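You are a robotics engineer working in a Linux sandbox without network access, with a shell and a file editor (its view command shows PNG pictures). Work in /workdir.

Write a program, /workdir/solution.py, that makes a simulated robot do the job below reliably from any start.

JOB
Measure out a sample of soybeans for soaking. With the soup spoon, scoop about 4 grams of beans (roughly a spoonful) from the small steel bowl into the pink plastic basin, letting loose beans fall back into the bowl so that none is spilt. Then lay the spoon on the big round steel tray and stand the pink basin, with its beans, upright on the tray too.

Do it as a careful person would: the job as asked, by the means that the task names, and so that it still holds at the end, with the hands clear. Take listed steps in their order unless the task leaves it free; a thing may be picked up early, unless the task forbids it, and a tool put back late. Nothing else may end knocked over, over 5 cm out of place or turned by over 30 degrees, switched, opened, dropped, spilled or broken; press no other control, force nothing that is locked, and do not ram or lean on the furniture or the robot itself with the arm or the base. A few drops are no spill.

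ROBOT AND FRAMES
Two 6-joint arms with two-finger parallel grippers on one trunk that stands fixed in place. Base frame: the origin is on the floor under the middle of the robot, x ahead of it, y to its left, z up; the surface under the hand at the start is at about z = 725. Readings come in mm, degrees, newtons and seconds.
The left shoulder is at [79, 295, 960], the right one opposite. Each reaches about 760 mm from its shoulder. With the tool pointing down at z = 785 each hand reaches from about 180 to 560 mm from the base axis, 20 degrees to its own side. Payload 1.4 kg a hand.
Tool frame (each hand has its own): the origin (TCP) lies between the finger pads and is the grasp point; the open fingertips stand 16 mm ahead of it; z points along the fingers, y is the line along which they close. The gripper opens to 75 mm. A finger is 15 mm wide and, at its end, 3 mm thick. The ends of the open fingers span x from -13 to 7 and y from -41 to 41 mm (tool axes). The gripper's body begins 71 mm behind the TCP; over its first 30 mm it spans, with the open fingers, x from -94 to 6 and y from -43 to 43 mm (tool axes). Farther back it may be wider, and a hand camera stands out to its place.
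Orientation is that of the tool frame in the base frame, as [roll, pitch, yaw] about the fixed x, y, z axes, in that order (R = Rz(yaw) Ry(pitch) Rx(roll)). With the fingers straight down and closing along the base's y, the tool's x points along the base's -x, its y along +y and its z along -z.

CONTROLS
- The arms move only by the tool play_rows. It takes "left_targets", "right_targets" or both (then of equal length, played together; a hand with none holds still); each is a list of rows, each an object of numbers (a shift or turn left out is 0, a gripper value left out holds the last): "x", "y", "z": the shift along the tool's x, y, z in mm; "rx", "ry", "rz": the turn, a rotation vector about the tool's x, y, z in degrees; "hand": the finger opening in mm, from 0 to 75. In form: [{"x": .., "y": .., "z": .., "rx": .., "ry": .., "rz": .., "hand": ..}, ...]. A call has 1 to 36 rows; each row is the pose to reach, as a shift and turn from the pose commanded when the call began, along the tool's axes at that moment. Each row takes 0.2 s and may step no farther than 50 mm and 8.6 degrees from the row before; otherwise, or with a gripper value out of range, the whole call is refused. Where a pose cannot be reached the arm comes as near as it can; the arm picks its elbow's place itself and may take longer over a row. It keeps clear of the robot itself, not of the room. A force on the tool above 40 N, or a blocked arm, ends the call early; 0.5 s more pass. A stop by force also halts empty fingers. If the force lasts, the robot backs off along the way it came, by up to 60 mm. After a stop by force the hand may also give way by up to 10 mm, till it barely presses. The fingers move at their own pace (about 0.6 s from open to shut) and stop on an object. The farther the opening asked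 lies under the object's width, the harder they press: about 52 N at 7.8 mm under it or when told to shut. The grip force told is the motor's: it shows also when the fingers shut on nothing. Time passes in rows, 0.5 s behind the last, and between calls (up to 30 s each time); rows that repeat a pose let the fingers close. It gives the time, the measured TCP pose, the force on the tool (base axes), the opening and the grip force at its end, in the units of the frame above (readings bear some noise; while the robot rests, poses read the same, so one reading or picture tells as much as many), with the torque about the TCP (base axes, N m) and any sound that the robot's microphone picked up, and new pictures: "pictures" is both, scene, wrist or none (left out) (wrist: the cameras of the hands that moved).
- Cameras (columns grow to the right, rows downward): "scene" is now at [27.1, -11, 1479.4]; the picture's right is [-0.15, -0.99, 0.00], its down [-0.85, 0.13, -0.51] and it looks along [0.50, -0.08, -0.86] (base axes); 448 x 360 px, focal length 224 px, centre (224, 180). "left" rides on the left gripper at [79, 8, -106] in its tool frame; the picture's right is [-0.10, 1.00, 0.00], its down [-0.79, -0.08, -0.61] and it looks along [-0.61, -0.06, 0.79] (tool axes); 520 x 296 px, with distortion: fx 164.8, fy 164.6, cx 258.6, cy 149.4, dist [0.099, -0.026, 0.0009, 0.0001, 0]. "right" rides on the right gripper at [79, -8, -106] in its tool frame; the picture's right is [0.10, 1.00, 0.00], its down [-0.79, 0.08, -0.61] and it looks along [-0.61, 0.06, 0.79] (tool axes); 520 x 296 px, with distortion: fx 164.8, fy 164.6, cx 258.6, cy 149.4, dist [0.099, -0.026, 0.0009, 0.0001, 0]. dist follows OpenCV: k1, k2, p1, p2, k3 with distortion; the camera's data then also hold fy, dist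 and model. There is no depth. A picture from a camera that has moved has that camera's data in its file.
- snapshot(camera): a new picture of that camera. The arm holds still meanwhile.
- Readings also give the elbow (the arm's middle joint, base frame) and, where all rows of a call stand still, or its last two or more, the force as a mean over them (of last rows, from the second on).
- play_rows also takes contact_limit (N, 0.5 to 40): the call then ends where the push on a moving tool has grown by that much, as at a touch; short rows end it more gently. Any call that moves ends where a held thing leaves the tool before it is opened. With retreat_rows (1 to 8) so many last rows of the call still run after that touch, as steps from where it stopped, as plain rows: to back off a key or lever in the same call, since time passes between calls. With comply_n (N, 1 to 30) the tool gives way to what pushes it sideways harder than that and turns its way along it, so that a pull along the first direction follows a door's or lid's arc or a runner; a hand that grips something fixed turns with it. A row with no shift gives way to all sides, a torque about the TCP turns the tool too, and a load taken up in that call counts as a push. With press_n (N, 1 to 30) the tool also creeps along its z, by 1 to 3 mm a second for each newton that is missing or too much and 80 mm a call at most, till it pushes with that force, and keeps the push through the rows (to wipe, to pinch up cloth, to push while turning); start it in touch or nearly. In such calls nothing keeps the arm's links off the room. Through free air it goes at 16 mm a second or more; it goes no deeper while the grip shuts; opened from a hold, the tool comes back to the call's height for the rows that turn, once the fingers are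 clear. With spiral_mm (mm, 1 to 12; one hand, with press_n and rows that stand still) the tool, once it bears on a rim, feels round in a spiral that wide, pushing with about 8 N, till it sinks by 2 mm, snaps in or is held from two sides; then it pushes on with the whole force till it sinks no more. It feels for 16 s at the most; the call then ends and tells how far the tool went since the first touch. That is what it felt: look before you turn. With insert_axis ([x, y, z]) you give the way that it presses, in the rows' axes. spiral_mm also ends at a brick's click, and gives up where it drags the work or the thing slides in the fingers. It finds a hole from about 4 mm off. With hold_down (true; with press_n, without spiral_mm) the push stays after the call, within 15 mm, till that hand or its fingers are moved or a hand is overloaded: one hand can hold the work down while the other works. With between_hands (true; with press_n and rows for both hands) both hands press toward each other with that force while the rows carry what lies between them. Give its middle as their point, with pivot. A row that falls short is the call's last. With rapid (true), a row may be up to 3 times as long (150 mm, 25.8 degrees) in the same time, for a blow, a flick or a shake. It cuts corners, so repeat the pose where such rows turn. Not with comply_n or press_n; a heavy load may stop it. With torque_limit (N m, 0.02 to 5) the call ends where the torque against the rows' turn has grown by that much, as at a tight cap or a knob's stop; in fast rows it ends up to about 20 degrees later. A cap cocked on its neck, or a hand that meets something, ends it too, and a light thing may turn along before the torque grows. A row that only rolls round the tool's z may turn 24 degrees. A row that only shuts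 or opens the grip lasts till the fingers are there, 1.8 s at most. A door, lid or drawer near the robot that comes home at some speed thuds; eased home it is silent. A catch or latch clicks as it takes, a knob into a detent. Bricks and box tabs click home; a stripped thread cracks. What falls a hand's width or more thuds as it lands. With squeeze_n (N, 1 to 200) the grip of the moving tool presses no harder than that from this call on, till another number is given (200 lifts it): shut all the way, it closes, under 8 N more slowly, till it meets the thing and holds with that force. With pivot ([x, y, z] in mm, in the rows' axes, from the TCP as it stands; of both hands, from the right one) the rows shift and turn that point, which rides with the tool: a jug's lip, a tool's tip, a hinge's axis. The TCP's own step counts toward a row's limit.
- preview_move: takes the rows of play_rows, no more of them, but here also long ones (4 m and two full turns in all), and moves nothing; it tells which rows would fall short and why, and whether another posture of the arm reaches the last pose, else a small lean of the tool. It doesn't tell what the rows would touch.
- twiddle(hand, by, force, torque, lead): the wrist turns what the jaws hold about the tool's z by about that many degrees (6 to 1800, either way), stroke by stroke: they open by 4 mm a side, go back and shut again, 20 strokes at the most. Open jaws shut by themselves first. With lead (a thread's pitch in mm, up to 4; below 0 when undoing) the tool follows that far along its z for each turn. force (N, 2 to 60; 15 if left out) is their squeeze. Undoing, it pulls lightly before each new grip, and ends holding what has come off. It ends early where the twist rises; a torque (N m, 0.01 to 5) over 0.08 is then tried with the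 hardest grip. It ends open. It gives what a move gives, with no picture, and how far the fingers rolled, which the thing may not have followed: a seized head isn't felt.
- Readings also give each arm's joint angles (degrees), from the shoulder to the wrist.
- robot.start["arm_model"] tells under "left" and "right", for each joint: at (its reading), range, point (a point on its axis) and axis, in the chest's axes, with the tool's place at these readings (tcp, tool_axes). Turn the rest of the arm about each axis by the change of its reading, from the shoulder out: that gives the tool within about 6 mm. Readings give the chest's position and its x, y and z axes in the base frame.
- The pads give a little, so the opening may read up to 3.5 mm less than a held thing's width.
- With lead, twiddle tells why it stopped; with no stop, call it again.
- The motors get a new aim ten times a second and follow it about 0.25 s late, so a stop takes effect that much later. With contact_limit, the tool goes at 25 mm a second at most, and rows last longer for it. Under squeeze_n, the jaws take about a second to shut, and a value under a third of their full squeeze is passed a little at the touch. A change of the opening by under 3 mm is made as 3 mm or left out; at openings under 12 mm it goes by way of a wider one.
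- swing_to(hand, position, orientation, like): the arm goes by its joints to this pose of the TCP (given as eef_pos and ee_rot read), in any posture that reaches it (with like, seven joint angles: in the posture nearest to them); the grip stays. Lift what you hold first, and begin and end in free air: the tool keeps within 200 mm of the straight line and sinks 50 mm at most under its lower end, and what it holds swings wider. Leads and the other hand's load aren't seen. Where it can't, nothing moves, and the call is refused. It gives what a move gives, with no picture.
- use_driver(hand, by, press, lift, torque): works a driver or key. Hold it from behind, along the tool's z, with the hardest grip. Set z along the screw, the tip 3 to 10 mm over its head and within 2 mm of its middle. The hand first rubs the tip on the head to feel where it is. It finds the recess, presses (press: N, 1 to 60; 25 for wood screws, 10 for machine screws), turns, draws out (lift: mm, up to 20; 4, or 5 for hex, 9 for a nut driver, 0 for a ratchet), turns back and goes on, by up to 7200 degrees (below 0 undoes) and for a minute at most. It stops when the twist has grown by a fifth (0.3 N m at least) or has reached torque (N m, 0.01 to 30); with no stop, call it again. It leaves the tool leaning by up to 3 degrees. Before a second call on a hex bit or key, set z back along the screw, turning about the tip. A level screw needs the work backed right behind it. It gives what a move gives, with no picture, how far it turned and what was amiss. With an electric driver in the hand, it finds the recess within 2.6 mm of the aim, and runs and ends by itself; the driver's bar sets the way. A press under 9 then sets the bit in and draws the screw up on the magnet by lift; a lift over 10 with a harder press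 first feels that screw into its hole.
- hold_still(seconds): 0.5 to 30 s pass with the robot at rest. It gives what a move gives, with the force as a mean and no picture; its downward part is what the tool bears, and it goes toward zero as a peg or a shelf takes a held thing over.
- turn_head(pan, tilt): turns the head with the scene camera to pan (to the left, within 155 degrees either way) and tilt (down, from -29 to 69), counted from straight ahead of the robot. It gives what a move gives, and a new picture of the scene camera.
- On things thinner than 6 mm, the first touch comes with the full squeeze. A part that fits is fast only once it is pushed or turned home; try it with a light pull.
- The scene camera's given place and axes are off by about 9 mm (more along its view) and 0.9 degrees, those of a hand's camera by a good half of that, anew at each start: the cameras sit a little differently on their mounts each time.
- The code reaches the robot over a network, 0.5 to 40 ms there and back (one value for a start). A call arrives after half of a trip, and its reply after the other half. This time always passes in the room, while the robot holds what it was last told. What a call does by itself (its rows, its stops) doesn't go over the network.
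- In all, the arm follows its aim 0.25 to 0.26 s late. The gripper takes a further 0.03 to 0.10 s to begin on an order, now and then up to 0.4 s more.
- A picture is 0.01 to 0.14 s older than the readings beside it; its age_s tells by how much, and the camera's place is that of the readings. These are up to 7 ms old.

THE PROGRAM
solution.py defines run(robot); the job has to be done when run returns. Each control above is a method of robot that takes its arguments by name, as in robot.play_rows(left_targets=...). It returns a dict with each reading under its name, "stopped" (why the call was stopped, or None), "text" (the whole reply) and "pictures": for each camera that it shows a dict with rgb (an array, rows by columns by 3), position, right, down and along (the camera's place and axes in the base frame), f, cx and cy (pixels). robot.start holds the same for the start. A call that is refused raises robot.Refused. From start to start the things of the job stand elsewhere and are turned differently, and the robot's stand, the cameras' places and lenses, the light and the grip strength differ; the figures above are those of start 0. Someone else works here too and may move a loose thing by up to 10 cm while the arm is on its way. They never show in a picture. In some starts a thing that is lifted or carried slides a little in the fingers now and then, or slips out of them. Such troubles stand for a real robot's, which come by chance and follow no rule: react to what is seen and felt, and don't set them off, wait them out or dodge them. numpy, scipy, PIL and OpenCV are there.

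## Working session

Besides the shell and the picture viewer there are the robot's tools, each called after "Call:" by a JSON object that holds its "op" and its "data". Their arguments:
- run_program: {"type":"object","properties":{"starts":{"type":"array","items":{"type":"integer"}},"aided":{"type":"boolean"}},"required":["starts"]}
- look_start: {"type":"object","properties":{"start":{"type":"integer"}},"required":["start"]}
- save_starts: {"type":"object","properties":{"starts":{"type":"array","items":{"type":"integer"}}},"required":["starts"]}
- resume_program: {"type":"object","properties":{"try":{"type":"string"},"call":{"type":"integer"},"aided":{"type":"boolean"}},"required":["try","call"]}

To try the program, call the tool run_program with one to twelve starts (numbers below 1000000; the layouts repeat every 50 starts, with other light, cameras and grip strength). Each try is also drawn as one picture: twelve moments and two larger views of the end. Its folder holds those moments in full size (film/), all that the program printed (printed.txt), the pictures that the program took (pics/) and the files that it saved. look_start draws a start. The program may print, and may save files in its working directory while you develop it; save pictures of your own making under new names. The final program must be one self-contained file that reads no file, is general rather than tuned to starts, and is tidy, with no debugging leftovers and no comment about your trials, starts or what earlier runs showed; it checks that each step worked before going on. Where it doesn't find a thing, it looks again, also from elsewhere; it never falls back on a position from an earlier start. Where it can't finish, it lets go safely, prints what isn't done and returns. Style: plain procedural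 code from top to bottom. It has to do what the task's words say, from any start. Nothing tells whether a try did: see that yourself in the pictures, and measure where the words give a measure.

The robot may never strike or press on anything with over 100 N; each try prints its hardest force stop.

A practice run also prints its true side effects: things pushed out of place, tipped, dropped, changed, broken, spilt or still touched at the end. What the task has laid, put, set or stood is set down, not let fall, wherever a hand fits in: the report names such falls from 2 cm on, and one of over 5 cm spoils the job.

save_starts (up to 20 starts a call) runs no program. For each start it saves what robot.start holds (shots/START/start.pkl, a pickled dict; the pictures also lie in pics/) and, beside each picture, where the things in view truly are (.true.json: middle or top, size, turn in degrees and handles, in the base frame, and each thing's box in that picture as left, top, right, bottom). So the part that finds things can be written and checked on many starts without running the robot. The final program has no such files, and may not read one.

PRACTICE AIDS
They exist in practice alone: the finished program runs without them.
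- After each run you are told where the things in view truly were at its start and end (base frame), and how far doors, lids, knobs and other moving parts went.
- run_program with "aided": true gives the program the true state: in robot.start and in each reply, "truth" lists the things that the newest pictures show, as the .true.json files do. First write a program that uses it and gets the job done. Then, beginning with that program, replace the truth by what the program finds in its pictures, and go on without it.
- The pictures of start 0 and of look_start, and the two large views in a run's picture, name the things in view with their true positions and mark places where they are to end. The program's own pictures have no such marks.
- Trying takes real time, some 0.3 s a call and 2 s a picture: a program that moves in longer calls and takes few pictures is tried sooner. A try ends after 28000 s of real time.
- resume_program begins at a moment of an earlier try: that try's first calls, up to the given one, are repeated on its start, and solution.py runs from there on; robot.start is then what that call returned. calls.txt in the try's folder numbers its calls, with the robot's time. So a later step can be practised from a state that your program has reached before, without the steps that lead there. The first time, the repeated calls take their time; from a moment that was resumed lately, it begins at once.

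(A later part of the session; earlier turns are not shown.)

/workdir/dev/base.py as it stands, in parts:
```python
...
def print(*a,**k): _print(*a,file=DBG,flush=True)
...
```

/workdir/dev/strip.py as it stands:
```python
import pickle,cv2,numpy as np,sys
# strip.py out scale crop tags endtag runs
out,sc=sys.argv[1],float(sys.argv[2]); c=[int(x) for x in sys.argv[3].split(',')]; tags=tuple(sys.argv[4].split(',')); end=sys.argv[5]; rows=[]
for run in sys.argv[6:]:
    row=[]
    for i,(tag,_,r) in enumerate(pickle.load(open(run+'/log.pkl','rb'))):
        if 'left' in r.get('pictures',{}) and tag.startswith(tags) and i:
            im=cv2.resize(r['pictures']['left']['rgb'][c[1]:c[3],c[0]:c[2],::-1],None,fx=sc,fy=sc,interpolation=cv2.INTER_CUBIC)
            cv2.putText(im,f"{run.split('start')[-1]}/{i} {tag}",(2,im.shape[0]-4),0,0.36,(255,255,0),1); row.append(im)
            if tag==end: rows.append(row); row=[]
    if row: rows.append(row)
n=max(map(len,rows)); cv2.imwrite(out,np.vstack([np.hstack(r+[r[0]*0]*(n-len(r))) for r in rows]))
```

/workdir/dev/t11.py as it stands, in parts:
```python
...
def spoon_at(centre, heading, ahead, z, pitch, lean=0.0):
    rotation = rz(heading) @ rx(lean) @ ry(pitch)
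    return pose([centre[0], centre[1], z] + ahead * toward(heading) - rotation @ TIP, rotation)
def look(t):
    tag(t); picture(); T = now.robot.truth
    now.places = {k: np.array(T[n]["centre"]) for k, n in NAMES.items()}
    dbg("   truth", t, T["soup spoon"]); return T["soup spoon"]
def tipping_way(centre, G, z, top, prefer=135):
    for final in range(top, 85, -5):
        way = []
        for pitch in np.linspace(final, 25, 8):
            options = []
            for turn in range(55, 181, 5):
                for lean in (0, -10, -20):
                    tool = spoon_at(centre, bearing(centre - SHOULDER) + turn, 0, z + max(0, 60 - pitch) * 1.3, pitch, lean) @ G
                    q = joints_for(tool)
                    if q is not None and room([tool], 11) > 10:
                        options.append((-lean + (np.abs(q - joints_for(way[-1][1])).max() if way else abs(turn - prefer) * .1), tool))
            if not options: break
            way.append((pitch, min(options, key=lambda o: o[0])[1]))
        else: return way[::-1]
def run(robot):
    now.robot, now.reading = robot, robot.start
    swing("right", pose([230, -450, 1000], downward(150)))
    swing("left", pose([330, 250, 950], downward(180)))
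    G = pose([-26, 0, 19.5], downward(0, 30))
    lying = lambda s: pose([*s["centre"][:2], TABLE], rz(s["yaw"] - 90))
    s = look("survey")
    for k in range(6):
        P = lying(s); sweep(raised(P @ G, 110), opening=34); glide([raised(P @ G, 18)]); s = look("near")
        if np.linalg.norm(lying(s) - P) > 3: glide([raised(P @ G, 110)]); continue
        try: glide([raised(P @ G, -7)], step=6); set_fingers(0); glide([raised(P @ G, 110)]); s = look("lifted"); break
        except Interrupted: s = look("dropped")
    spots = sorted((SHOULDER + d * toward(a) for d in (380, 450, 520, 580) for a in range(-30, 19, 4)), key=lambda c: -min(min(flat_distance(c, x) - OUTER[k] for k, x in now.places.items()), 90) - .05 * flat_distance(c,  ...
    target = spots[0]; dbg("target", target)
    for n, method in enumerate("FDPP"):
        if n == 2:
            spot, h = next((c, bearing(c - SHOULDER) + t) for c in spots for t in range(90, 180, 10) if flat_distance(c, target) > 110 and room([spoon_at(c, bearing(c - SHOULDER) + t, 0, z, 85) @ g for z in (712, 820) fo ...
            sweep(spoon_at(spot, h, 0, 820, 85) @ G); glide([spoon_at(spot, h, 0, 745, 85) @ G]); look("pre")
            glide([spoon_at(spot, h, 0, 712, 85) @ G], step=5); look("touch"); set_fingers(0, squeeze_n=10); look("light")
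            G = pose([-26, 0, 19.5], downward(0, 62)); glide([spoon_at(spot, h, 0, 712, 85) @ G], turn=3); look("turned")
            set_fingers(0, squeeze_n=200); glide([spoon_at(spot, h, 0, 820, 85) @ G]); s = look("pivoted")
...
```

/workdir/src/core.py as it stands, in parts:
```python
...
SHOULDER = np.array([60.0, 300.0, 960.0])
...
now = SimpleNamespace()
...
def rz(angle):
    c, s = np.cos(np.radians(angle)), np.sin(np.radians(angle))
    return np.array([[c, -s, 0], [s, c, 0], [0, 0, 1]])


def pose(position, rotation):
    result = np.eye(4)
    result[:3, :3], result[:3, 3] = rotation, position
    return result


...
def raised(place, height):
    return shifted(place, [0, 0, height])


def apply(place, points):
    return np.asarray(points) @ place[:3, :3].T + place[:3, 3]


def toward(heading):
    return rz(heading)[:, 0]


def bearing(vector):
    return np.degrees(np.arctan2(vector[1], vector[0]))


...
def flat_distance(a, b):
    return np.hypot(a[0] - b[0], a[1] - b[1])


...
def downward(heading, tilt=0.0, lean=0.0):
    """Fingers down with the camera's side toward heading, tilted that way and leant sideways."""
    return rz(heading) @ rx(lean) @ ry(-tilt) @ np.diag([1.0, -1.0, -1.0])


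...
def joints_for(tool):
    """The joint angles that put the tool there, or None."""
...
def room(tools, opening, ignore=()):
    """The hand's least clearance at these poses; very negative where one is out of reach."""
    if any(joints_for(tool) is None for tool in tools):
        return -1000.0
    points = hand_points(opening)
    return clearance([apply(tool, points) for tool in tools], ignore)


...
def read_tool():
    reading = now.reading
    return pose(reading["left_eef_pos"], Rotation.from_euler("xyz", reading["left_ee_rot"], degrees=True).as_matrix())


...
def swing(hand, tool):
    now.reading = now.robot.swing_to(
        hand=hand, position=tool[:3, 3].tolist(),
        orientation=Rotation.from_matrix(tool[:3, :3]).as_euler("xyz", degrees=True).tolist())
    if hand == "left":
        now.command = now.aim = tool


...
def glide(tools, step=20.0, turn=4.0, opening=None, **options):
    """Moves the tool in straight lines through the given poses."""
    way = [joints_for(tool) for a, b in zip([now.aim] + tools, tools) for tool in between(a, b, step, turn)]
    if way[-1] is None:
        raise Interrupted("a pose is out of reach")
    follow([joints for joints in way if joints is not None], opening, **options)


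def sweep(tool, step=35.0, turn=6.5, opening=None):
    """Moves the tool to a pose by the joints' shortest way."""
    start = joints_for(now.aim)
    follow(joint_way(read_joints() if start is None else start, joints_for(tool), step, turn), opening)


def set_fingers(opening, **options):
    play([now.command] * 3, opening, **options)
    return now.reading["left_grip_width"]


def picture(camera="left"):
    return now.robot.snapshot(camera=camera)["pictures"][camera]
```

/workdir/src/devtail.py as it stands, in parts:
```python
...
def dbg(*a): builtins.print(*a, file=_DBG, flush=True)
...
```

View /workdir/dev/m0.png

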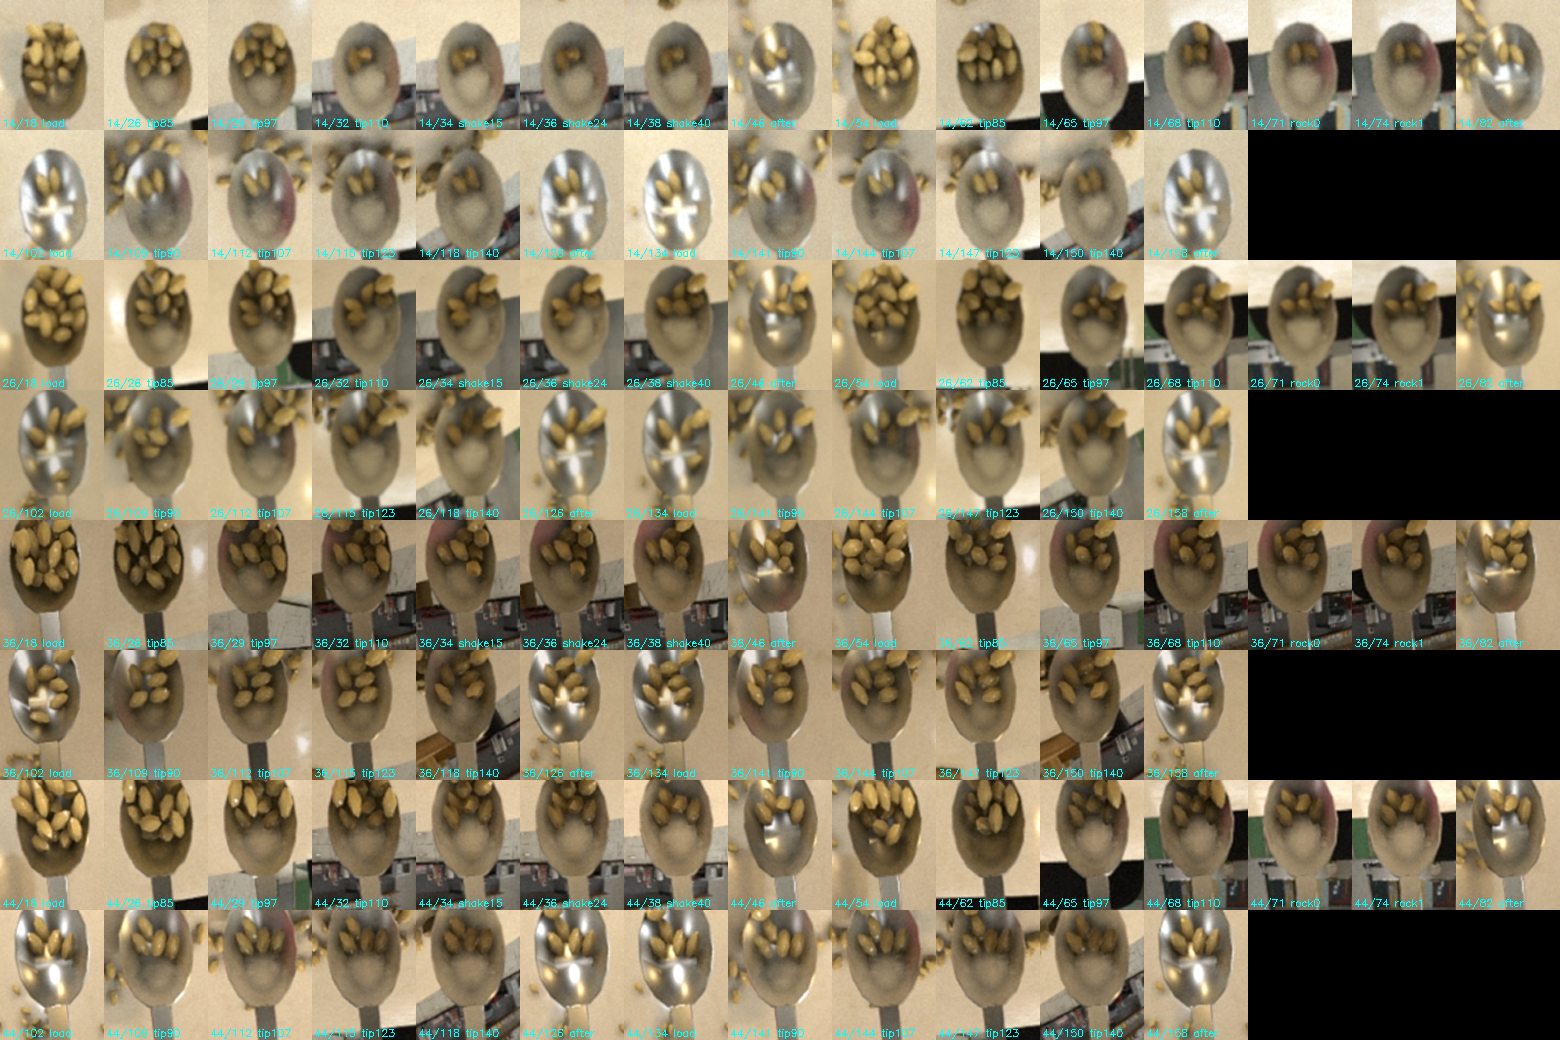

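View /workdir/dev/m1.png

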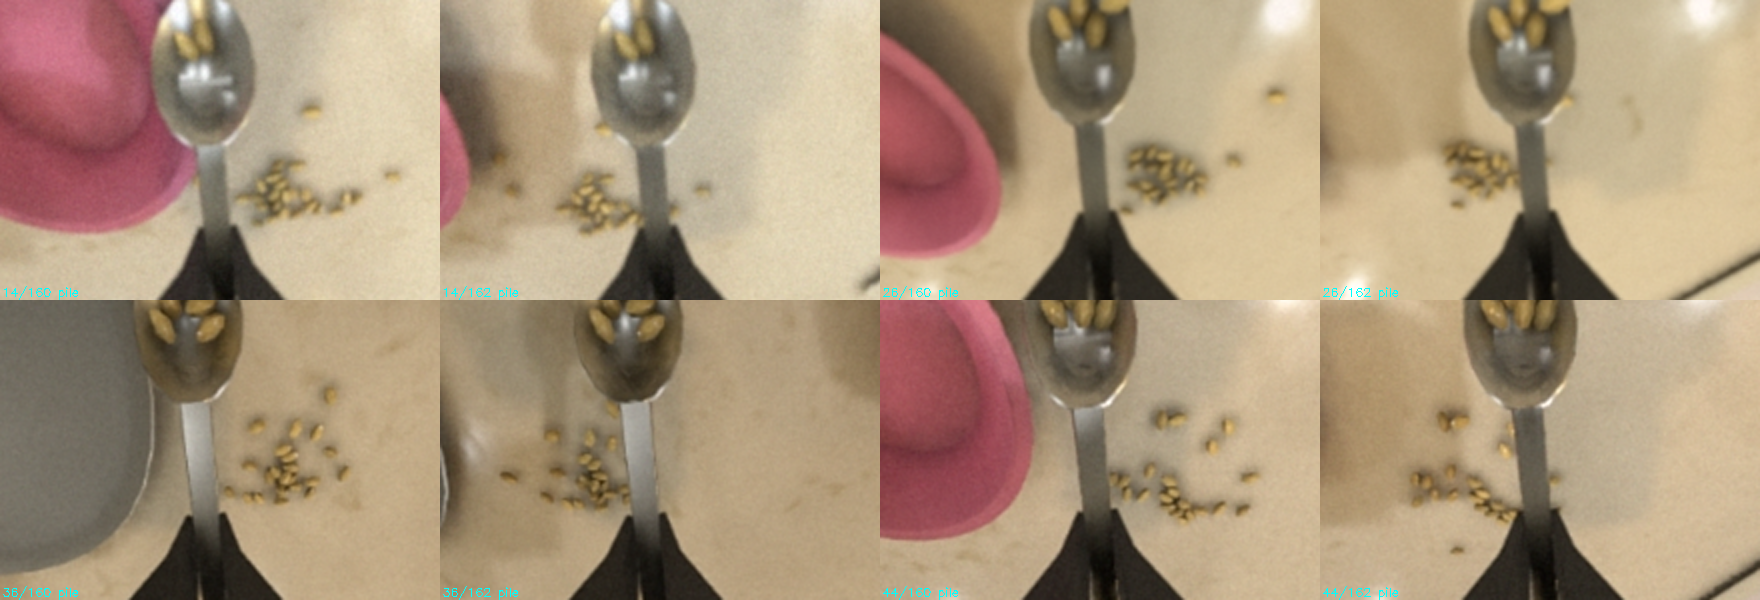

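```bash
cd /workdir; python3 - <<'E'
s=open('dev/t11.py').read()
s=s[:s.index("    spots = sorted")]+'''    kind = {468: 0, 387: 1, 324: 2, 406: 3, 411: 4, 456: 5}[int(flat_distance(robot.start and [t for t in robot.start["truth"] if t["name"] == "steel bowl"][0]["centre"], SHOULDER))]
    PATHS = [[(-22, 770, 50), (-12, 753, 50), (20, 752, 45), (32, 757, 33), (33, 770, 25)],
             [(-22, 770, 55), (-10, 748, 55), (15, 746, 46), (28, 751, 33), (31, 768, 25)],
             [(-22, 770, 60), (-8, 742, 60), (10, 740, 48), (22, 746, 37), (28, 765, 27)]]
    for n in range(5):
        stroke = PATHS[kind % 3] if n < 4 else [(-15, 772, 52), (8, 748, 50), (30, 745, 42), (43, 753, 31), (46, 768, 25)]
        def path(b, h, lean, dz=0): return [spoon_at(b, h, a, z + dz, p, lean) @ G for a, z, p in [(20, 805, 15)] + stroke + [(28, 785, 22)]]
        b = now.places["bowl"]
        lean, h = next((l, bearing(b - SHOULDER) + t) for l in range(0, -40, -5) for t in range(62, 120, 2) if all(joints_for(x) is not None for d in (-12, 12) for e in (-4, 4) for x in path(b + d * toward(bearing(b - SHOULDER)), bearing(b - SHOULDER) + t + e, l)))
        W = path(b, h, lean); sweep(W[0]); s = look("over")
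        off = np.array(s["centre"]) - apply(read_tool() @ np.linalg.inv(G), [0, 0, 6.5]); dbg("off", off, now.places["bowl"]); off = off * (np.linalg.norm(off) < 25)
        b = now.places["bowl"] - off; W = path(b, h, lean, -off[2])
        glide([W[1]]); glide(W[2:], 2.5 if kind < 3 else 8, 1.3 if kind < 3 else 4); glide([W[0]], 10, 5); look("load")
        way = tipping_way(b, G, 785 - off[2], 110); dbg("tip", way[-1][0])
        for p, T in way[2:]: sweep(T, 20, 6)
        set_fingers(0); look(f"tip{int(p)}")
        for p, T in way[::-1][1:-1]: sweep(T, 30, 7)
        sweep(W[0])
    tray = now.places["tray"]
    P = max((pose([*(tray + r * toward(a))[:2], 730], rz(h)) for r in (40, 70) for a in range(0, 360, 30) for h in range(0, 360, 10)),
            key=lambda P: min(room([raised(P @ G, z) for z in (-8, 50, 100)], 30, ("table", "tray")), 140 - flat_distance(apply(P @ G, [-96, 0, -52]), tray)))
    sweep(raised(P @ G, 100)); look("tray"); glide([raised(P @ G, 15)]); glide([raised(P @ G, -6)], 5); set_fingers(30); look("laid"); glide([raised(P @ G, 100)]); look("left")
'''
s=s.replace("z + max(0, 60 - pitch) * 1.3","z + max(0, 60 - pitch) * .4").replace("+ turn, 0, z","+ turn, 5, z")
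open('dev/t12.py','w').write(s)
E
cat src/core.py dev/t12.py src/devtail.py > solution.py;  python3 -W ignore dev/dry2.py 14 26 36 44 27 40
```

```text
14 tip 110.0 tip 110.0 tip 110.0 tip 110.0 tip 110.0  tip110  tip110 [128] snapshot left t=202.1 p=[ 341.  -2
26 tip 110.0 tip 110.0 tip 110.0 tip 110.0 tip 110.0  tip110  tip110 [128] snapshot left t=190.7 p=[ 429.1 -1
36 tip 110.0 tip 110.0 tip 110.0 tip 110.0 tip 110.0  tip110  tip110 [128] snapshot left t=188.3 p=[ 310.3 -1
44 tip 110.0 tip 110.0 tip 110.0 tip 110.0 tip 110.0  tip110  tip110 [123] snapshot left t=161.4 p=[ 352.8 -2
27 tip 110.0 tip 110.0 tip 110.0 tip 110.0 tip 110.0  tip110  tip110 [123] snapshot left t=161.2 p=[ 338.3 -1
40 tip 110.0 tip 110.0 tip 110.0 tip 110.0 tip 110.0  tip110  tip110 [123] snapshot left t=171.2 p=[ 388.  -1
```

Call:
{"op": "run_program", "data": {"starts": [14,26,36,44,27,40], "aided": true}}

```text
start 14: the program ran to its end; ended at 213 s after 128 calls; force stops 0; side effects: soybean bowl tipped; spilled 16 ml or g; soybean bowl was pushed out of place; something was spilt; picture: runs/017_start14/film.png
truly, at the start (base frame, mm): soup spoon middle [340.0, 294.0, 731.0], turned -21.0 degrees; steel bowl middle [420.0, 0.0, 755.0], turned 90.0 degrees; plastic basin middle [515.0, 163.0, 751.0], turned 167.0 degrees; round tray middle [360.0, -228.0, 735.0], turned 90.0 degrees
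truly, at the end (base frame, mm): soup spoon middle [330.0, -248.0, 735.0], turned -31.0 degrees; steel bowl middle [366.0, 16.0, 775.0], turned 99.0 degrees; plastic basin middle [515.0, 163.0, 751.0], turned 167.0 degrees; round tray middle [360.0, -228.0, 735.0], turned 90.0 degrees; tea cup middle [401.0, -669.0, 781.0], turned 90.0 degrees; tea tray middle [515.0, -600.0, 742.0], turned 87.0 degrees; tea cup middle [408.0, -745.0, 781.0], turned 90.0 degrees; tea cup middle [472.0, -748.0, 781.0], turned 90.0 degrees

start 26: the program ran to its end; ended at 204 s after 135 calls; force stops 0; side effects: soybean bowl was pushed out of place; picture: runs/017_start26/film.png
truly, at the start (base frame, mm): soup spoon middle [362.0, 348.0, 731.0], turned -39.0 degrees; steel bowl middle [408.0, 130.0, 755.0], turned -17.0 degrees; plastic basin middle [583.0, 210.0, 751.0], turned -1.0 degrees; round tray middle [460.0, -178.0, 735.0], turned 90.0 degrees
truly, at the end (base frame, mm): soup spoon middle [420.0, -178.0, 735.0], turned -20.0 degrees; steel bowl middle [267.0, -87.0, 755.0], turned 108.0 degrees; plastic basin middle [583.0, 210.0, 751.0], turned -1.0 degrees; round tray middle [460.0, -178.0, 735.0], turned 90.0 degrees; tea cup middle [501.0, -619.0, 781.0], turned 90.0 degrees; tea cup middle [508.0, -695.0, 781.0], turned 90.0 degrees

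start 36: the program ran to its end; ended at 198 s after 128 calls; force stops 0; side effects: soybean bowl was pushed out of place; picture: runs/017_start36/film.png
truly, at the start (base frame, mm): soup spoon middle [292.0, 347.0, 731.0], turned -5.0 degrees; steel bowl middle [342.0, 140.0, 755.0], turned 168.0 degrees; plastic basin middle [573.0, 187.0, 751.0], turned 88.0 degrees; round tray middle [332.0, -142.0, 735.0], turned -179.0 degrees
truly, at the end (base frame, mm): soup spoon middle [289.0, -210.0, 735.0], turned -29.0 degrees; steel bowl middle [155.0, -73.0, 755.0], turned -89.0 degrees; plastic basin middle [573.0, 187.0, 751.0], turned 88.0 degrees; round tray middle [351.0, -165.0, 735.0], turned -173.0 degrees; tea cup middle [402.0, -619.0, 781.0], turned 90.0 degrees; tea tray middle [515.0, -550.0, 742.0], turned 87.0 degrees; tea cup middle [473.0, -698.0, 781.0], turned 90.0 degrees; teapot middle [570.0, -663.0, 818.0], turned -120.0 degrees

start 44: the program ran to its end; ended at 172 s after 123 calls; force stops 0; side effects: soybean bowl tipped; spilled 18 ml or g; soybean bowl was pushed out of place; something was spilt; picture: runs/017_start44/film.png
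truly, at the start (base frame, mm): soup spoon middle [376.0, 235.0, 731.0], turned -25.0 degrees; steel bowl middle [363.0, 29.0, 755.0], turned 91.0 degrees; plastic basin middle [538.0, 168.0, 751.0], turned -77.0 degrees; round tray middle [410.0, -228.0, 735.0], turned 90.0 degrees
truly, at the end (base frame, mm): soup spoon middle [340.0, -239.0, 735.0], turned -27.0 degrees; steel bowl middle [314.0, 40.0, 775.0], turned 100.0 degrees; plastic basin middle [538.0, 168.0, 751.0], turned -77.0 degrees; round tray middle [409.0, -227.0, 735.0], turned 90.0 degrees; tea cup middle [452.0, -669.0, 781.0], turned 90.0 degrees; tea cup middle [458.0, -745.0, 781.0], turned 90.0 degrees; tea tray middle [565.0, -600.0, 742.0], turned 87.0 degrees

start 27: the program ran to its end; ended at 174 s after 123 calls; force stops 0; side effects: none; picture: runs/017_start27/film.png
truly, at the start (base frame, mm): soup spoon middle [296.0, 353.0, 731.0], turned -153.0 degrees; steel bowl middle [420.0, 100.0, 755.0], turned 90.0 degrees; plastic basin middle [548.0, 281.0, 751.0], turned 25.0 degrees; round tray middle [360.0, -128.0, 735.0], turned 90.0 degrees
truly, at the end (base frame, mm): soup spoon middle [323.0, -189.0, 735.0], turned -29.0 degrees; steel bowl middle [421.0, 106.0, 755.0], turned 93.0 degrees; plastic basin middle [548.0, 281.0, 751.0], turned 25.0 degrees; round tray middle [360.0, -128.0, 735.0], turned 90.0 degrees; tea cup middle [402.0, -569.0, 781.0], turned 90.0 degrees; tea cup middle [408.0, -645.0, 781.0], turned 90.0 degrees; tea cup middle [473.0, -648.0, 781.0], turned 90.0 degrees; tea tray middle [515.0, -500.0, 742.0], turned 87.0 degrees; teapot lid middle [568.0, -616.0, 888.0], turned -120.0 degrees; teapot middle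 [570.0, -613.0, 818.0], turned -120.0 degrees

start 40: the program ran to its end; ended at 182 s after 127 calls; force stops 0; side effects: soybean bowl tipped; spilled 46 ml or g; soybean bowl was pushed out of place; something was spilt; picture: runs/017_start40/film.png
truly, at the start (base frame, mm): soup spoon middle [313.0, 213.0, 731.0], turned -39.0 degrees; steel bowl middle [470.0, 100.0, 755.0], turned 90.0 degrees; plastic basin middle [582.0, 271.0, 751.0], turned -38.0 degrees; round tray middle [410.0, -128.0, 735.0], turned 90.0 degrees
truly, at the end (base frame, mm): soup spoon middle [374.0, -193.0, 735.0], turned -29.0 degrees; steel bowl middle [252.0, 32.0, 773.0], turned -136.0 degrees; plastic basin middle [582.0, 271.0, 751.0], turned -38.0 degrees; round tray middle [409.0, -129.0, 735.0], turned 90.0 degrees; tea cup middle [451.0, -569.0, 781.0], turned 90.0 degrees; tea cup middle [458.0, -645.0, 781.0], turned 90.0 degrees; tea tray middle [565.0, -500.0, 742.0], turned 87.0 degrees; tea cup middle [522.0, -648.0, 781.0], turned 90.0 degrees; teapot lid middle [618.0, -616.0, 888.0], turned -120.0 degrees
```

```bash
cd /workdir; python3 - <<'E'
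import pickle,cv2,numpy as np
rows=[]
for s in (14,26,36,44,27,40):
    row=[];out=[]
    L=pickle.load(open(f'runs/017_start{s}/log.pkl','rb'))
    for i,(tag,_,r) in enumerate(L):
        if 'left' in r.get('pictures',{}) and i:
            b=[t['centre'] for t in r['truth'] if t['name']=='steel bowl']
            if b and tag in('over','tip110','tray','laid'): out.append(f"{tag[:2]}{int(b[0][0])},{int(b[0][1])}")
            if tag.startswith(('load','tip','laid')):
                im=cv2.resize(r['pictures']['left']['rgb'][0:100,210:290,::-1],None,fx=1.6,fy=1.6,interpolation=cv2.INTER_CUBIC)
                cv2.putText(im,f"{s}/{i} {tag}",(2,im.shape[0]-4),0,0.34,(255,255,0),1); row.append(im)
    rows.append(np.hstack(row)); print(s,*out)
cv2.imwrite('dev/m0.png',np.vstack(rows))
E
grep -h "STOP" runs/017_start*/dbg.txt | cut -c1-150; grep -h -B3 STOP runs/017_start26/dbg.txt | cut -c1-120
```

```text
14 ov420,0 ti420,0 ov420,0 ti420,0 ov420,0 ti420,0 ov420,0 ti420,0 ov420,0 ti422,2 tr366,16 la366,16
26 ov408,130 ti408,130 ov408,130 ti408,130 ov408,130 ti408,130 ov408,130 ti408,130 ov408,130 ti411,134 tr267,-87 la267,-87
36 ov342,140 ti343,141 ov343,141 ti344,142 ov344,142 ti344,142 ov344,142 ti344,143 ov344,143 ti350,148 tr155,-73 la155,-73
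44 ov363,29 ti364,30 ov364,30 ti364,30 ov364,30 ti366,31 ov366,31 ti366,31 ov366,31 ti371,34 tr314,40 la314,40
27 ov420,100 ti420,100 ov420,100 ti420,100 ov420,100 ti420,100 ov420,100 ti420,100 ov420,100 ti420,101 tr421,106 la421,106
40 ov470,100 ti470,100 ov470,100 ti470,100 ov470,100 ti470,100 ov470,100 ti470,100 ov470,100 ti472,102 tr252,32 la252,32
[9] play_rows near t=10.6 p=[378.1, 368.1, 816.3] F=[0.6, 1.2, -2.7] w=0.0 STOP stopped in row 5 (left hand): the held thing left the tool; the comman
[7] play_rows near t=8.1 p=[378.2, 368.8, 743.1] F=[-5.0, -2.1, 4.7] w=34.0
   want [378.4 368.2 737.5] off [-0.2  0.6  5.6]
[8] play_rows near t=9.4 p=[376.6, 369.0, 742.6] F=[0.4, 1.9, 2.1] w=10.7
[9] play_rows near t=10.6 p=[378.1, 368.1, 816.3] F=[0.6, 1.2, -2.7] w=0.0 STOP stopped in row 5 (left hand): the held t
```

View /workdir/dev/m0.png

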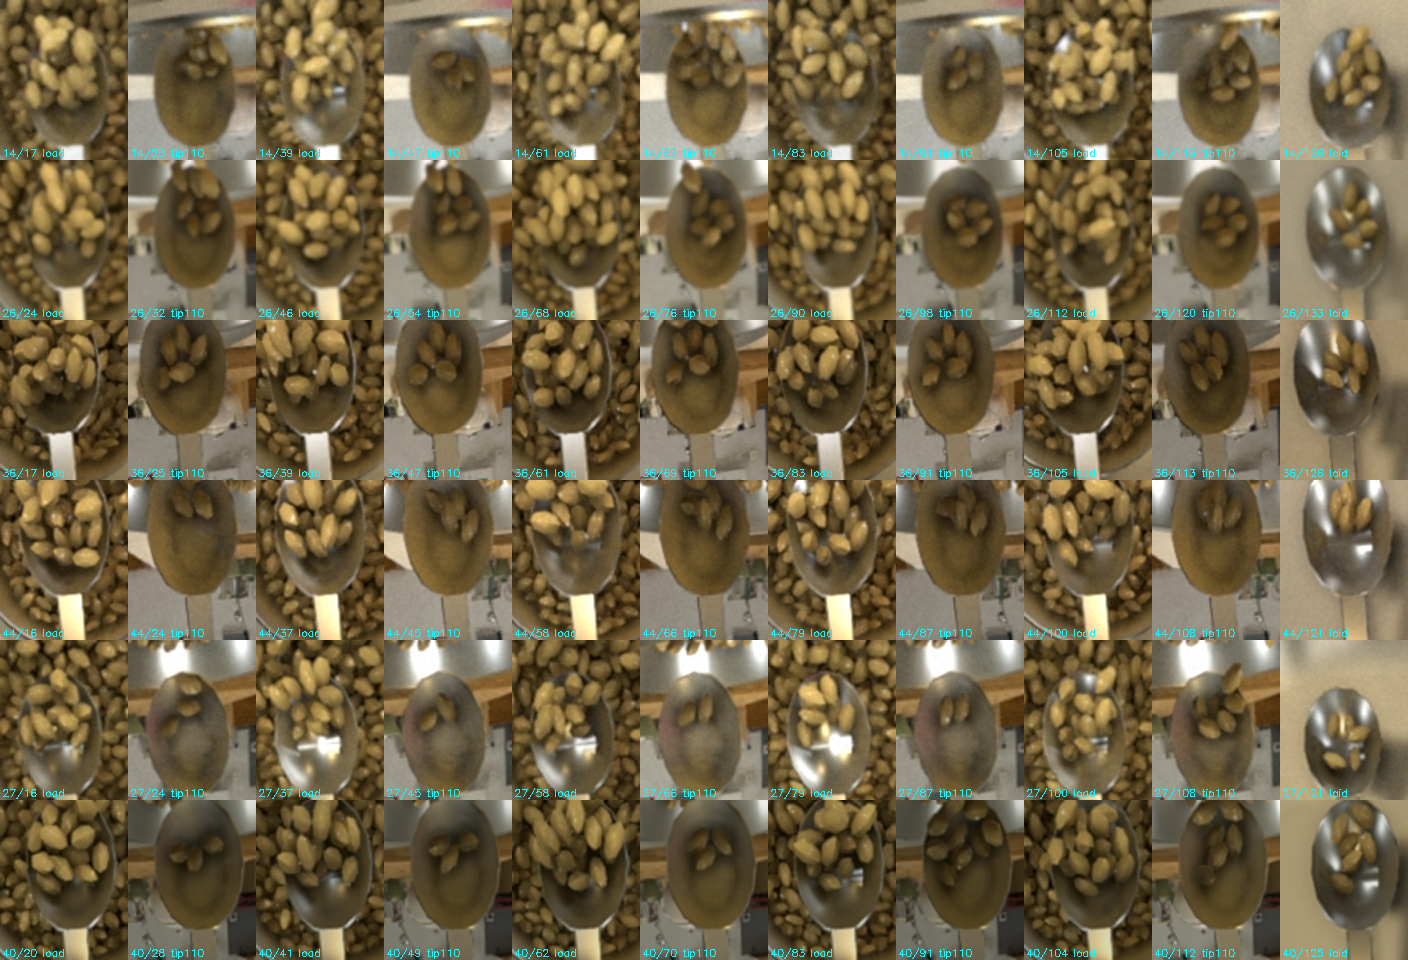

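```bash
cd /workdir; python3 - <<'E'
s=open('dev/t11.py').read()
s=s[:s.index("def run(robot)")]+'''def run(robot):
    now.robot, now.reading = robot, robot.start; now.places = {}
    now.command = now.aim = read_tool()
    G = pose([-26, 0, 19.5], downward(0, 30))
    glide([raised(now.aim, 70)]); swing("left", now.aim)
    c = SHOULDER + 640 * toward(3)
    sweep(spoon_at(c, 150, 0, 900, 100) @ G)
    for p in (110, 118, 126, 134, 142, 150, 165):
        T = next(T for z in (900, 950, 1000, 1050, 1100) for h in (170, 150, 135) for T in [spoon_at(c, h, 0, z, p) @ G] if room([T], 11) > 10)
        sweep(T, 20, 4); set_fingers(0); tag(f"tip{p}"); picture()
'''
open('dev/t13.py','w').write(s)
E
cat src/core.py dev/t13.py src/devtail.py > solution.py; for s in 27 26 40; do grep -E "snapshot tip110|play_rows" runs/017_start$s/dbg.txt | grep -A9 "snapshot tip110" | tail -10 | cut -c1-70 | sed -n '1p;7,9p'; done; python3 - <<'E'
exec(open('/workdir/src/core.py').read()); exec(open('/workdir/dev/t13.py').read()); now.places={}
G = pose([-26, 0, 19.5], downward(0, 30));c = SHOULDER + 640 * toward(3)
print(room([spoon_at(c, 150, 0, 900, 100) @ G],11))
for p in (110, 118, 126, 134, 142, 150, 165): print(p,[(z,h) for z in (900, 950, 1000, 1050, 1100) for h in (170, 150, 135) for T in [spoon_at(c, h, 0, z, p) @ G] if room([T], 11) > 10][:2])
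E
```

```text
[108] snapshot tip110 t=None p=None F=None w=None
[114] play_rows tip110 t=157.1 p=[437.3, 33.5, 858.4] F=[-5.6, 3.9, -0
[115] play_rows tip110 t=159.8 p=[368.8, 57.7, 836.2] F=[3.5, -4.1, -0
[116] play_rows tip110 t=167.0 p=[337.7, -164.2, 847.1] F=[-8.9, 7.6, 
[120] snapshot tip110 t=None p=None F=None w=None
[126] play_rows tip110 t=187.8 p=[429.4, 64.2, 858.2] F=[0.5, 0.8, -0.
[127] play_rows tip110 t=190.7 p=[354.7, 83.9, 836.1] F=[1.5, -0.6, -1
[128] play_rows tip110 t=198.0 p=[428.8, -152.9, 848.6] F=[2.8, -2.5, 
[112] snapshot tip110 t=None p=None F=None w=None
[118] play_rows tip110 t=164.6 p=[481.7, 33.7, 852.6] F=[0.7, -0.8, 0.
[119] play_rows tip110 t=167.6 p=[416.7, 57.0, 830.0] F=[6.1, -5.9, -2
[120] play_rows tip110 t=174.9 p=[388.1, -165.4, 848.6] F=[-9.2, 6.2, 
201.7476554228649
110 [(900, 170), (900, 150)]
118 [(900, 170), (900, 150)]
126 [(900, 170), (900, 150)]
134 [(900, 170), (900, 150)]
142 [(1000, 170), (1050, 170)]
150 [(1100, 170), (1100, 150)]
165 []
```

```bash
cd /workdir; sed -i 's/142, 150, 165)/142, 150)/' dev/t13.py; cat src/core.py dev/t13.py src/devtail.py > solution.py
```

```text
(no output)
```

Call:
{"op": "resume_program", "data": {"try": "runs/017_start40", "call": 118, "aided": true}}

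```text
start 40: the program ran to its end; ended at 185 s after 21 calls; force stops 0; side effects: spoon is still touched; picture: runs/018_start40/film.png
truly, at the start (base frame, mm): soup spoon middle [313.0, 213.0, 731.0], turned -39.0 degrees; steel bowl middle [470.0, 100.0, 755.0], turned 90.0 degrees; plastic basin middle [582.0, 271.0, 751.0], turned -38.0 degrees; round tray middle [410.0, -128.0, 735.0], turned 90.0 degrees
truly, at the end (base frame, mm): soup spoon middle [633.0, 339.0, 1142.0], turned -101.0 degrees; steel bowl middle [472.0, 102.0, 755.0], turned 91.0 degrees; plastic basin middle [582.0, 271.0, 751.0], turned -38.0 degrees; round tray middle [410.0, -128.0, 735.0], turned 90.0 degrees; tea cup middle [451.0, -569.0, 781.0], turned 90.0 degrees; tea cup middle [458.0, -645.0, 781.0], turned 90.0 degrees; tea cup middle [522.0, -648.0, 781.0], turned 90.0 degrees; tea tray middle [565.0, -500.0, 742.0], turned 87.0 degrees; teapot lid middle [618.0, -616.0, 888.0], turned -120.0 degrees
```

Call:
{"op": "resume_program", "data": {"try": "runs/017_start26", "call": 126, "aided": true}}

```text
start 26: the program ran to its end; ended at 208 s after 21 calls; force stops 0; side effects: spoon is still touched; picture: runs/019_start26/film.png
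truly, at the start (base frame, mm): soup spoon middle [362.0, 348.0, 731.0], turned -39.0 degrees; steel bowl middle [408.0, 130.0, 755.0], turned -17.0 degrees; plastic basin middle [583.0, 210.0, 751.0], turned -1.0 degrees; round tray middle [460.0, -178.0, 735.0], turned 90.0 degrees
truly, at the end (base frame, mm): soup spoon middle [642.0, 341.0, 1133.0], turned -101.0 degrees; steel bowl middle [411.0, 134.0, 755.0], turned -15.0 degrees; plastic basin middle [583.0, 210.0, 751.0], turned -1.0 degrees; round tray middle [460.0, -178.0, 735.0], turned 90.0 degrees; tea cup middle [501.0, -619.0, 781.0], turned 90.0 degrees; tea cup middle [508.0, -695.0, 781.0], turned 90.0 degrees
```

```bash
cd /workdir; python3 dev/strip.py dev/m0.png 2.6 212,5,288,100 tip none runs/018_start40 runs/019_start26
```

```text
(no output)
```

View /workdir/dev/m0.png

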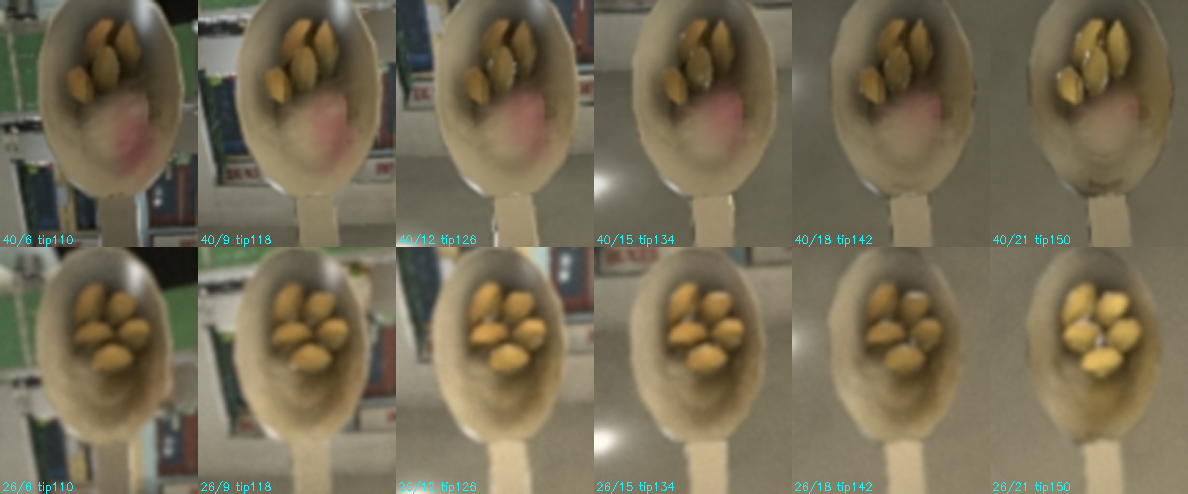

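```bash
cd /workdir; python3 - <<'E'
import pickle,numpy as np
for run in ('016_start36','015_start19','016_start44'):
    L=pickle.load(open(f'runs/{run}/log.pkl','rb')); last={}
    for i,(tag,_,r) in enumerate(L):
        if 'left_eef_pos' in r: p=r['left_eef_pos']
        for t in r.get('truth',[]):
            if t['name'] in('plastic basin',):
                c=np.array(t['centre'])
                if t['name'] in last and np.abs(c-last[t['name']][0]).max()>2: print(run,i,tag,t['name'],last[t['name']],'->',c,'tcp',p)
                last[t['name']]=(c,i,tag)
E
grep -E "^\[(8[0-9]|9[0-9]|10[0-2])\]" runs/016_start36/dbg.txt | grep play | cut -c1-75
```

```text
016_start36 83 after plastic basin (array([573., 187., 751.]), 82, 'after') -> [543. 287. 751.] tcp [570.9, 390.5, 908.7]
015_start19 144 after plastic basin (array([618., 283., 751.]), 143, 'after') -> [605. 302. 751.] tcp [569.6, 285.2, 853.6]
015_start19 145 after plastic basin (array([605., 302., 751.]), 144, 'after') -> [611. 303. 751.] tcp [572.3, 282.4, 826.4]
[80] play_rows rock1 t=126.9 p=[520.8, -51.6, 847.3] F=[-3.4, 4.5, -1.2] w=
[81] play_rows rock1 t=128.1 p=[506.3, -53.4, 843.7] F=[3.0, -4.0, -2.4] w=
[83] play_rows after t=131.8 p=[570.9, 390.5, 908.7] F=[7.4, 3.2, -0.1] w=1
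[84] play_rows after t=133.2 p=[571.9, 389.9, 836.7] F=[0.4, 1.1, 2.3] w=10
[86] play_rows pre t=135.1 p=[577.4, 389.7, 818.3] F=[-4.7, -0.7, 6.7] w=10
[88] play_rows touch t=136.3 p=[577.4, 389.9, 818.5] F=[-2.4, -1.4, 4.3] w=
[90] play_rows light t=139.0 p=[577.4, 388.4, 810.3] F=[-8.6, -1.5, 0.7] w=
[92] play_rows turned t=140.2 p=[577.4, 388.5, 810.4] F=[-5.4, -0.8, 1.3] w
[93] play_rows turned t=141.9 p=[572.6, 389.4, 906.7] F=[-9.1, -1.7, -2.9] 
[95] play_rows pivoted t=146.5 p=[294.1, 111.6, 851.2] F=[0.0, -3.2, -1.3] 
[97] play_rows over t=148.6 p=[288.6, 98.9, 839.6] F=[-0.4, 0.0, -2.0] w=10
[98] play_rows over t=155.6 p=[318.6, 118.9, 854.9] F=[1.3, -1.8, -1.2] w=1
[99] play_rows over t=158.1 p=[289.8, 99.0, 841.8] F=[0.5, -1.2, -2.9] w=10
[101] play_rows level t=161.6 p=[496.5, -36.5, 855.2] F=[-5.3, 6.6, 0.4] w=
```

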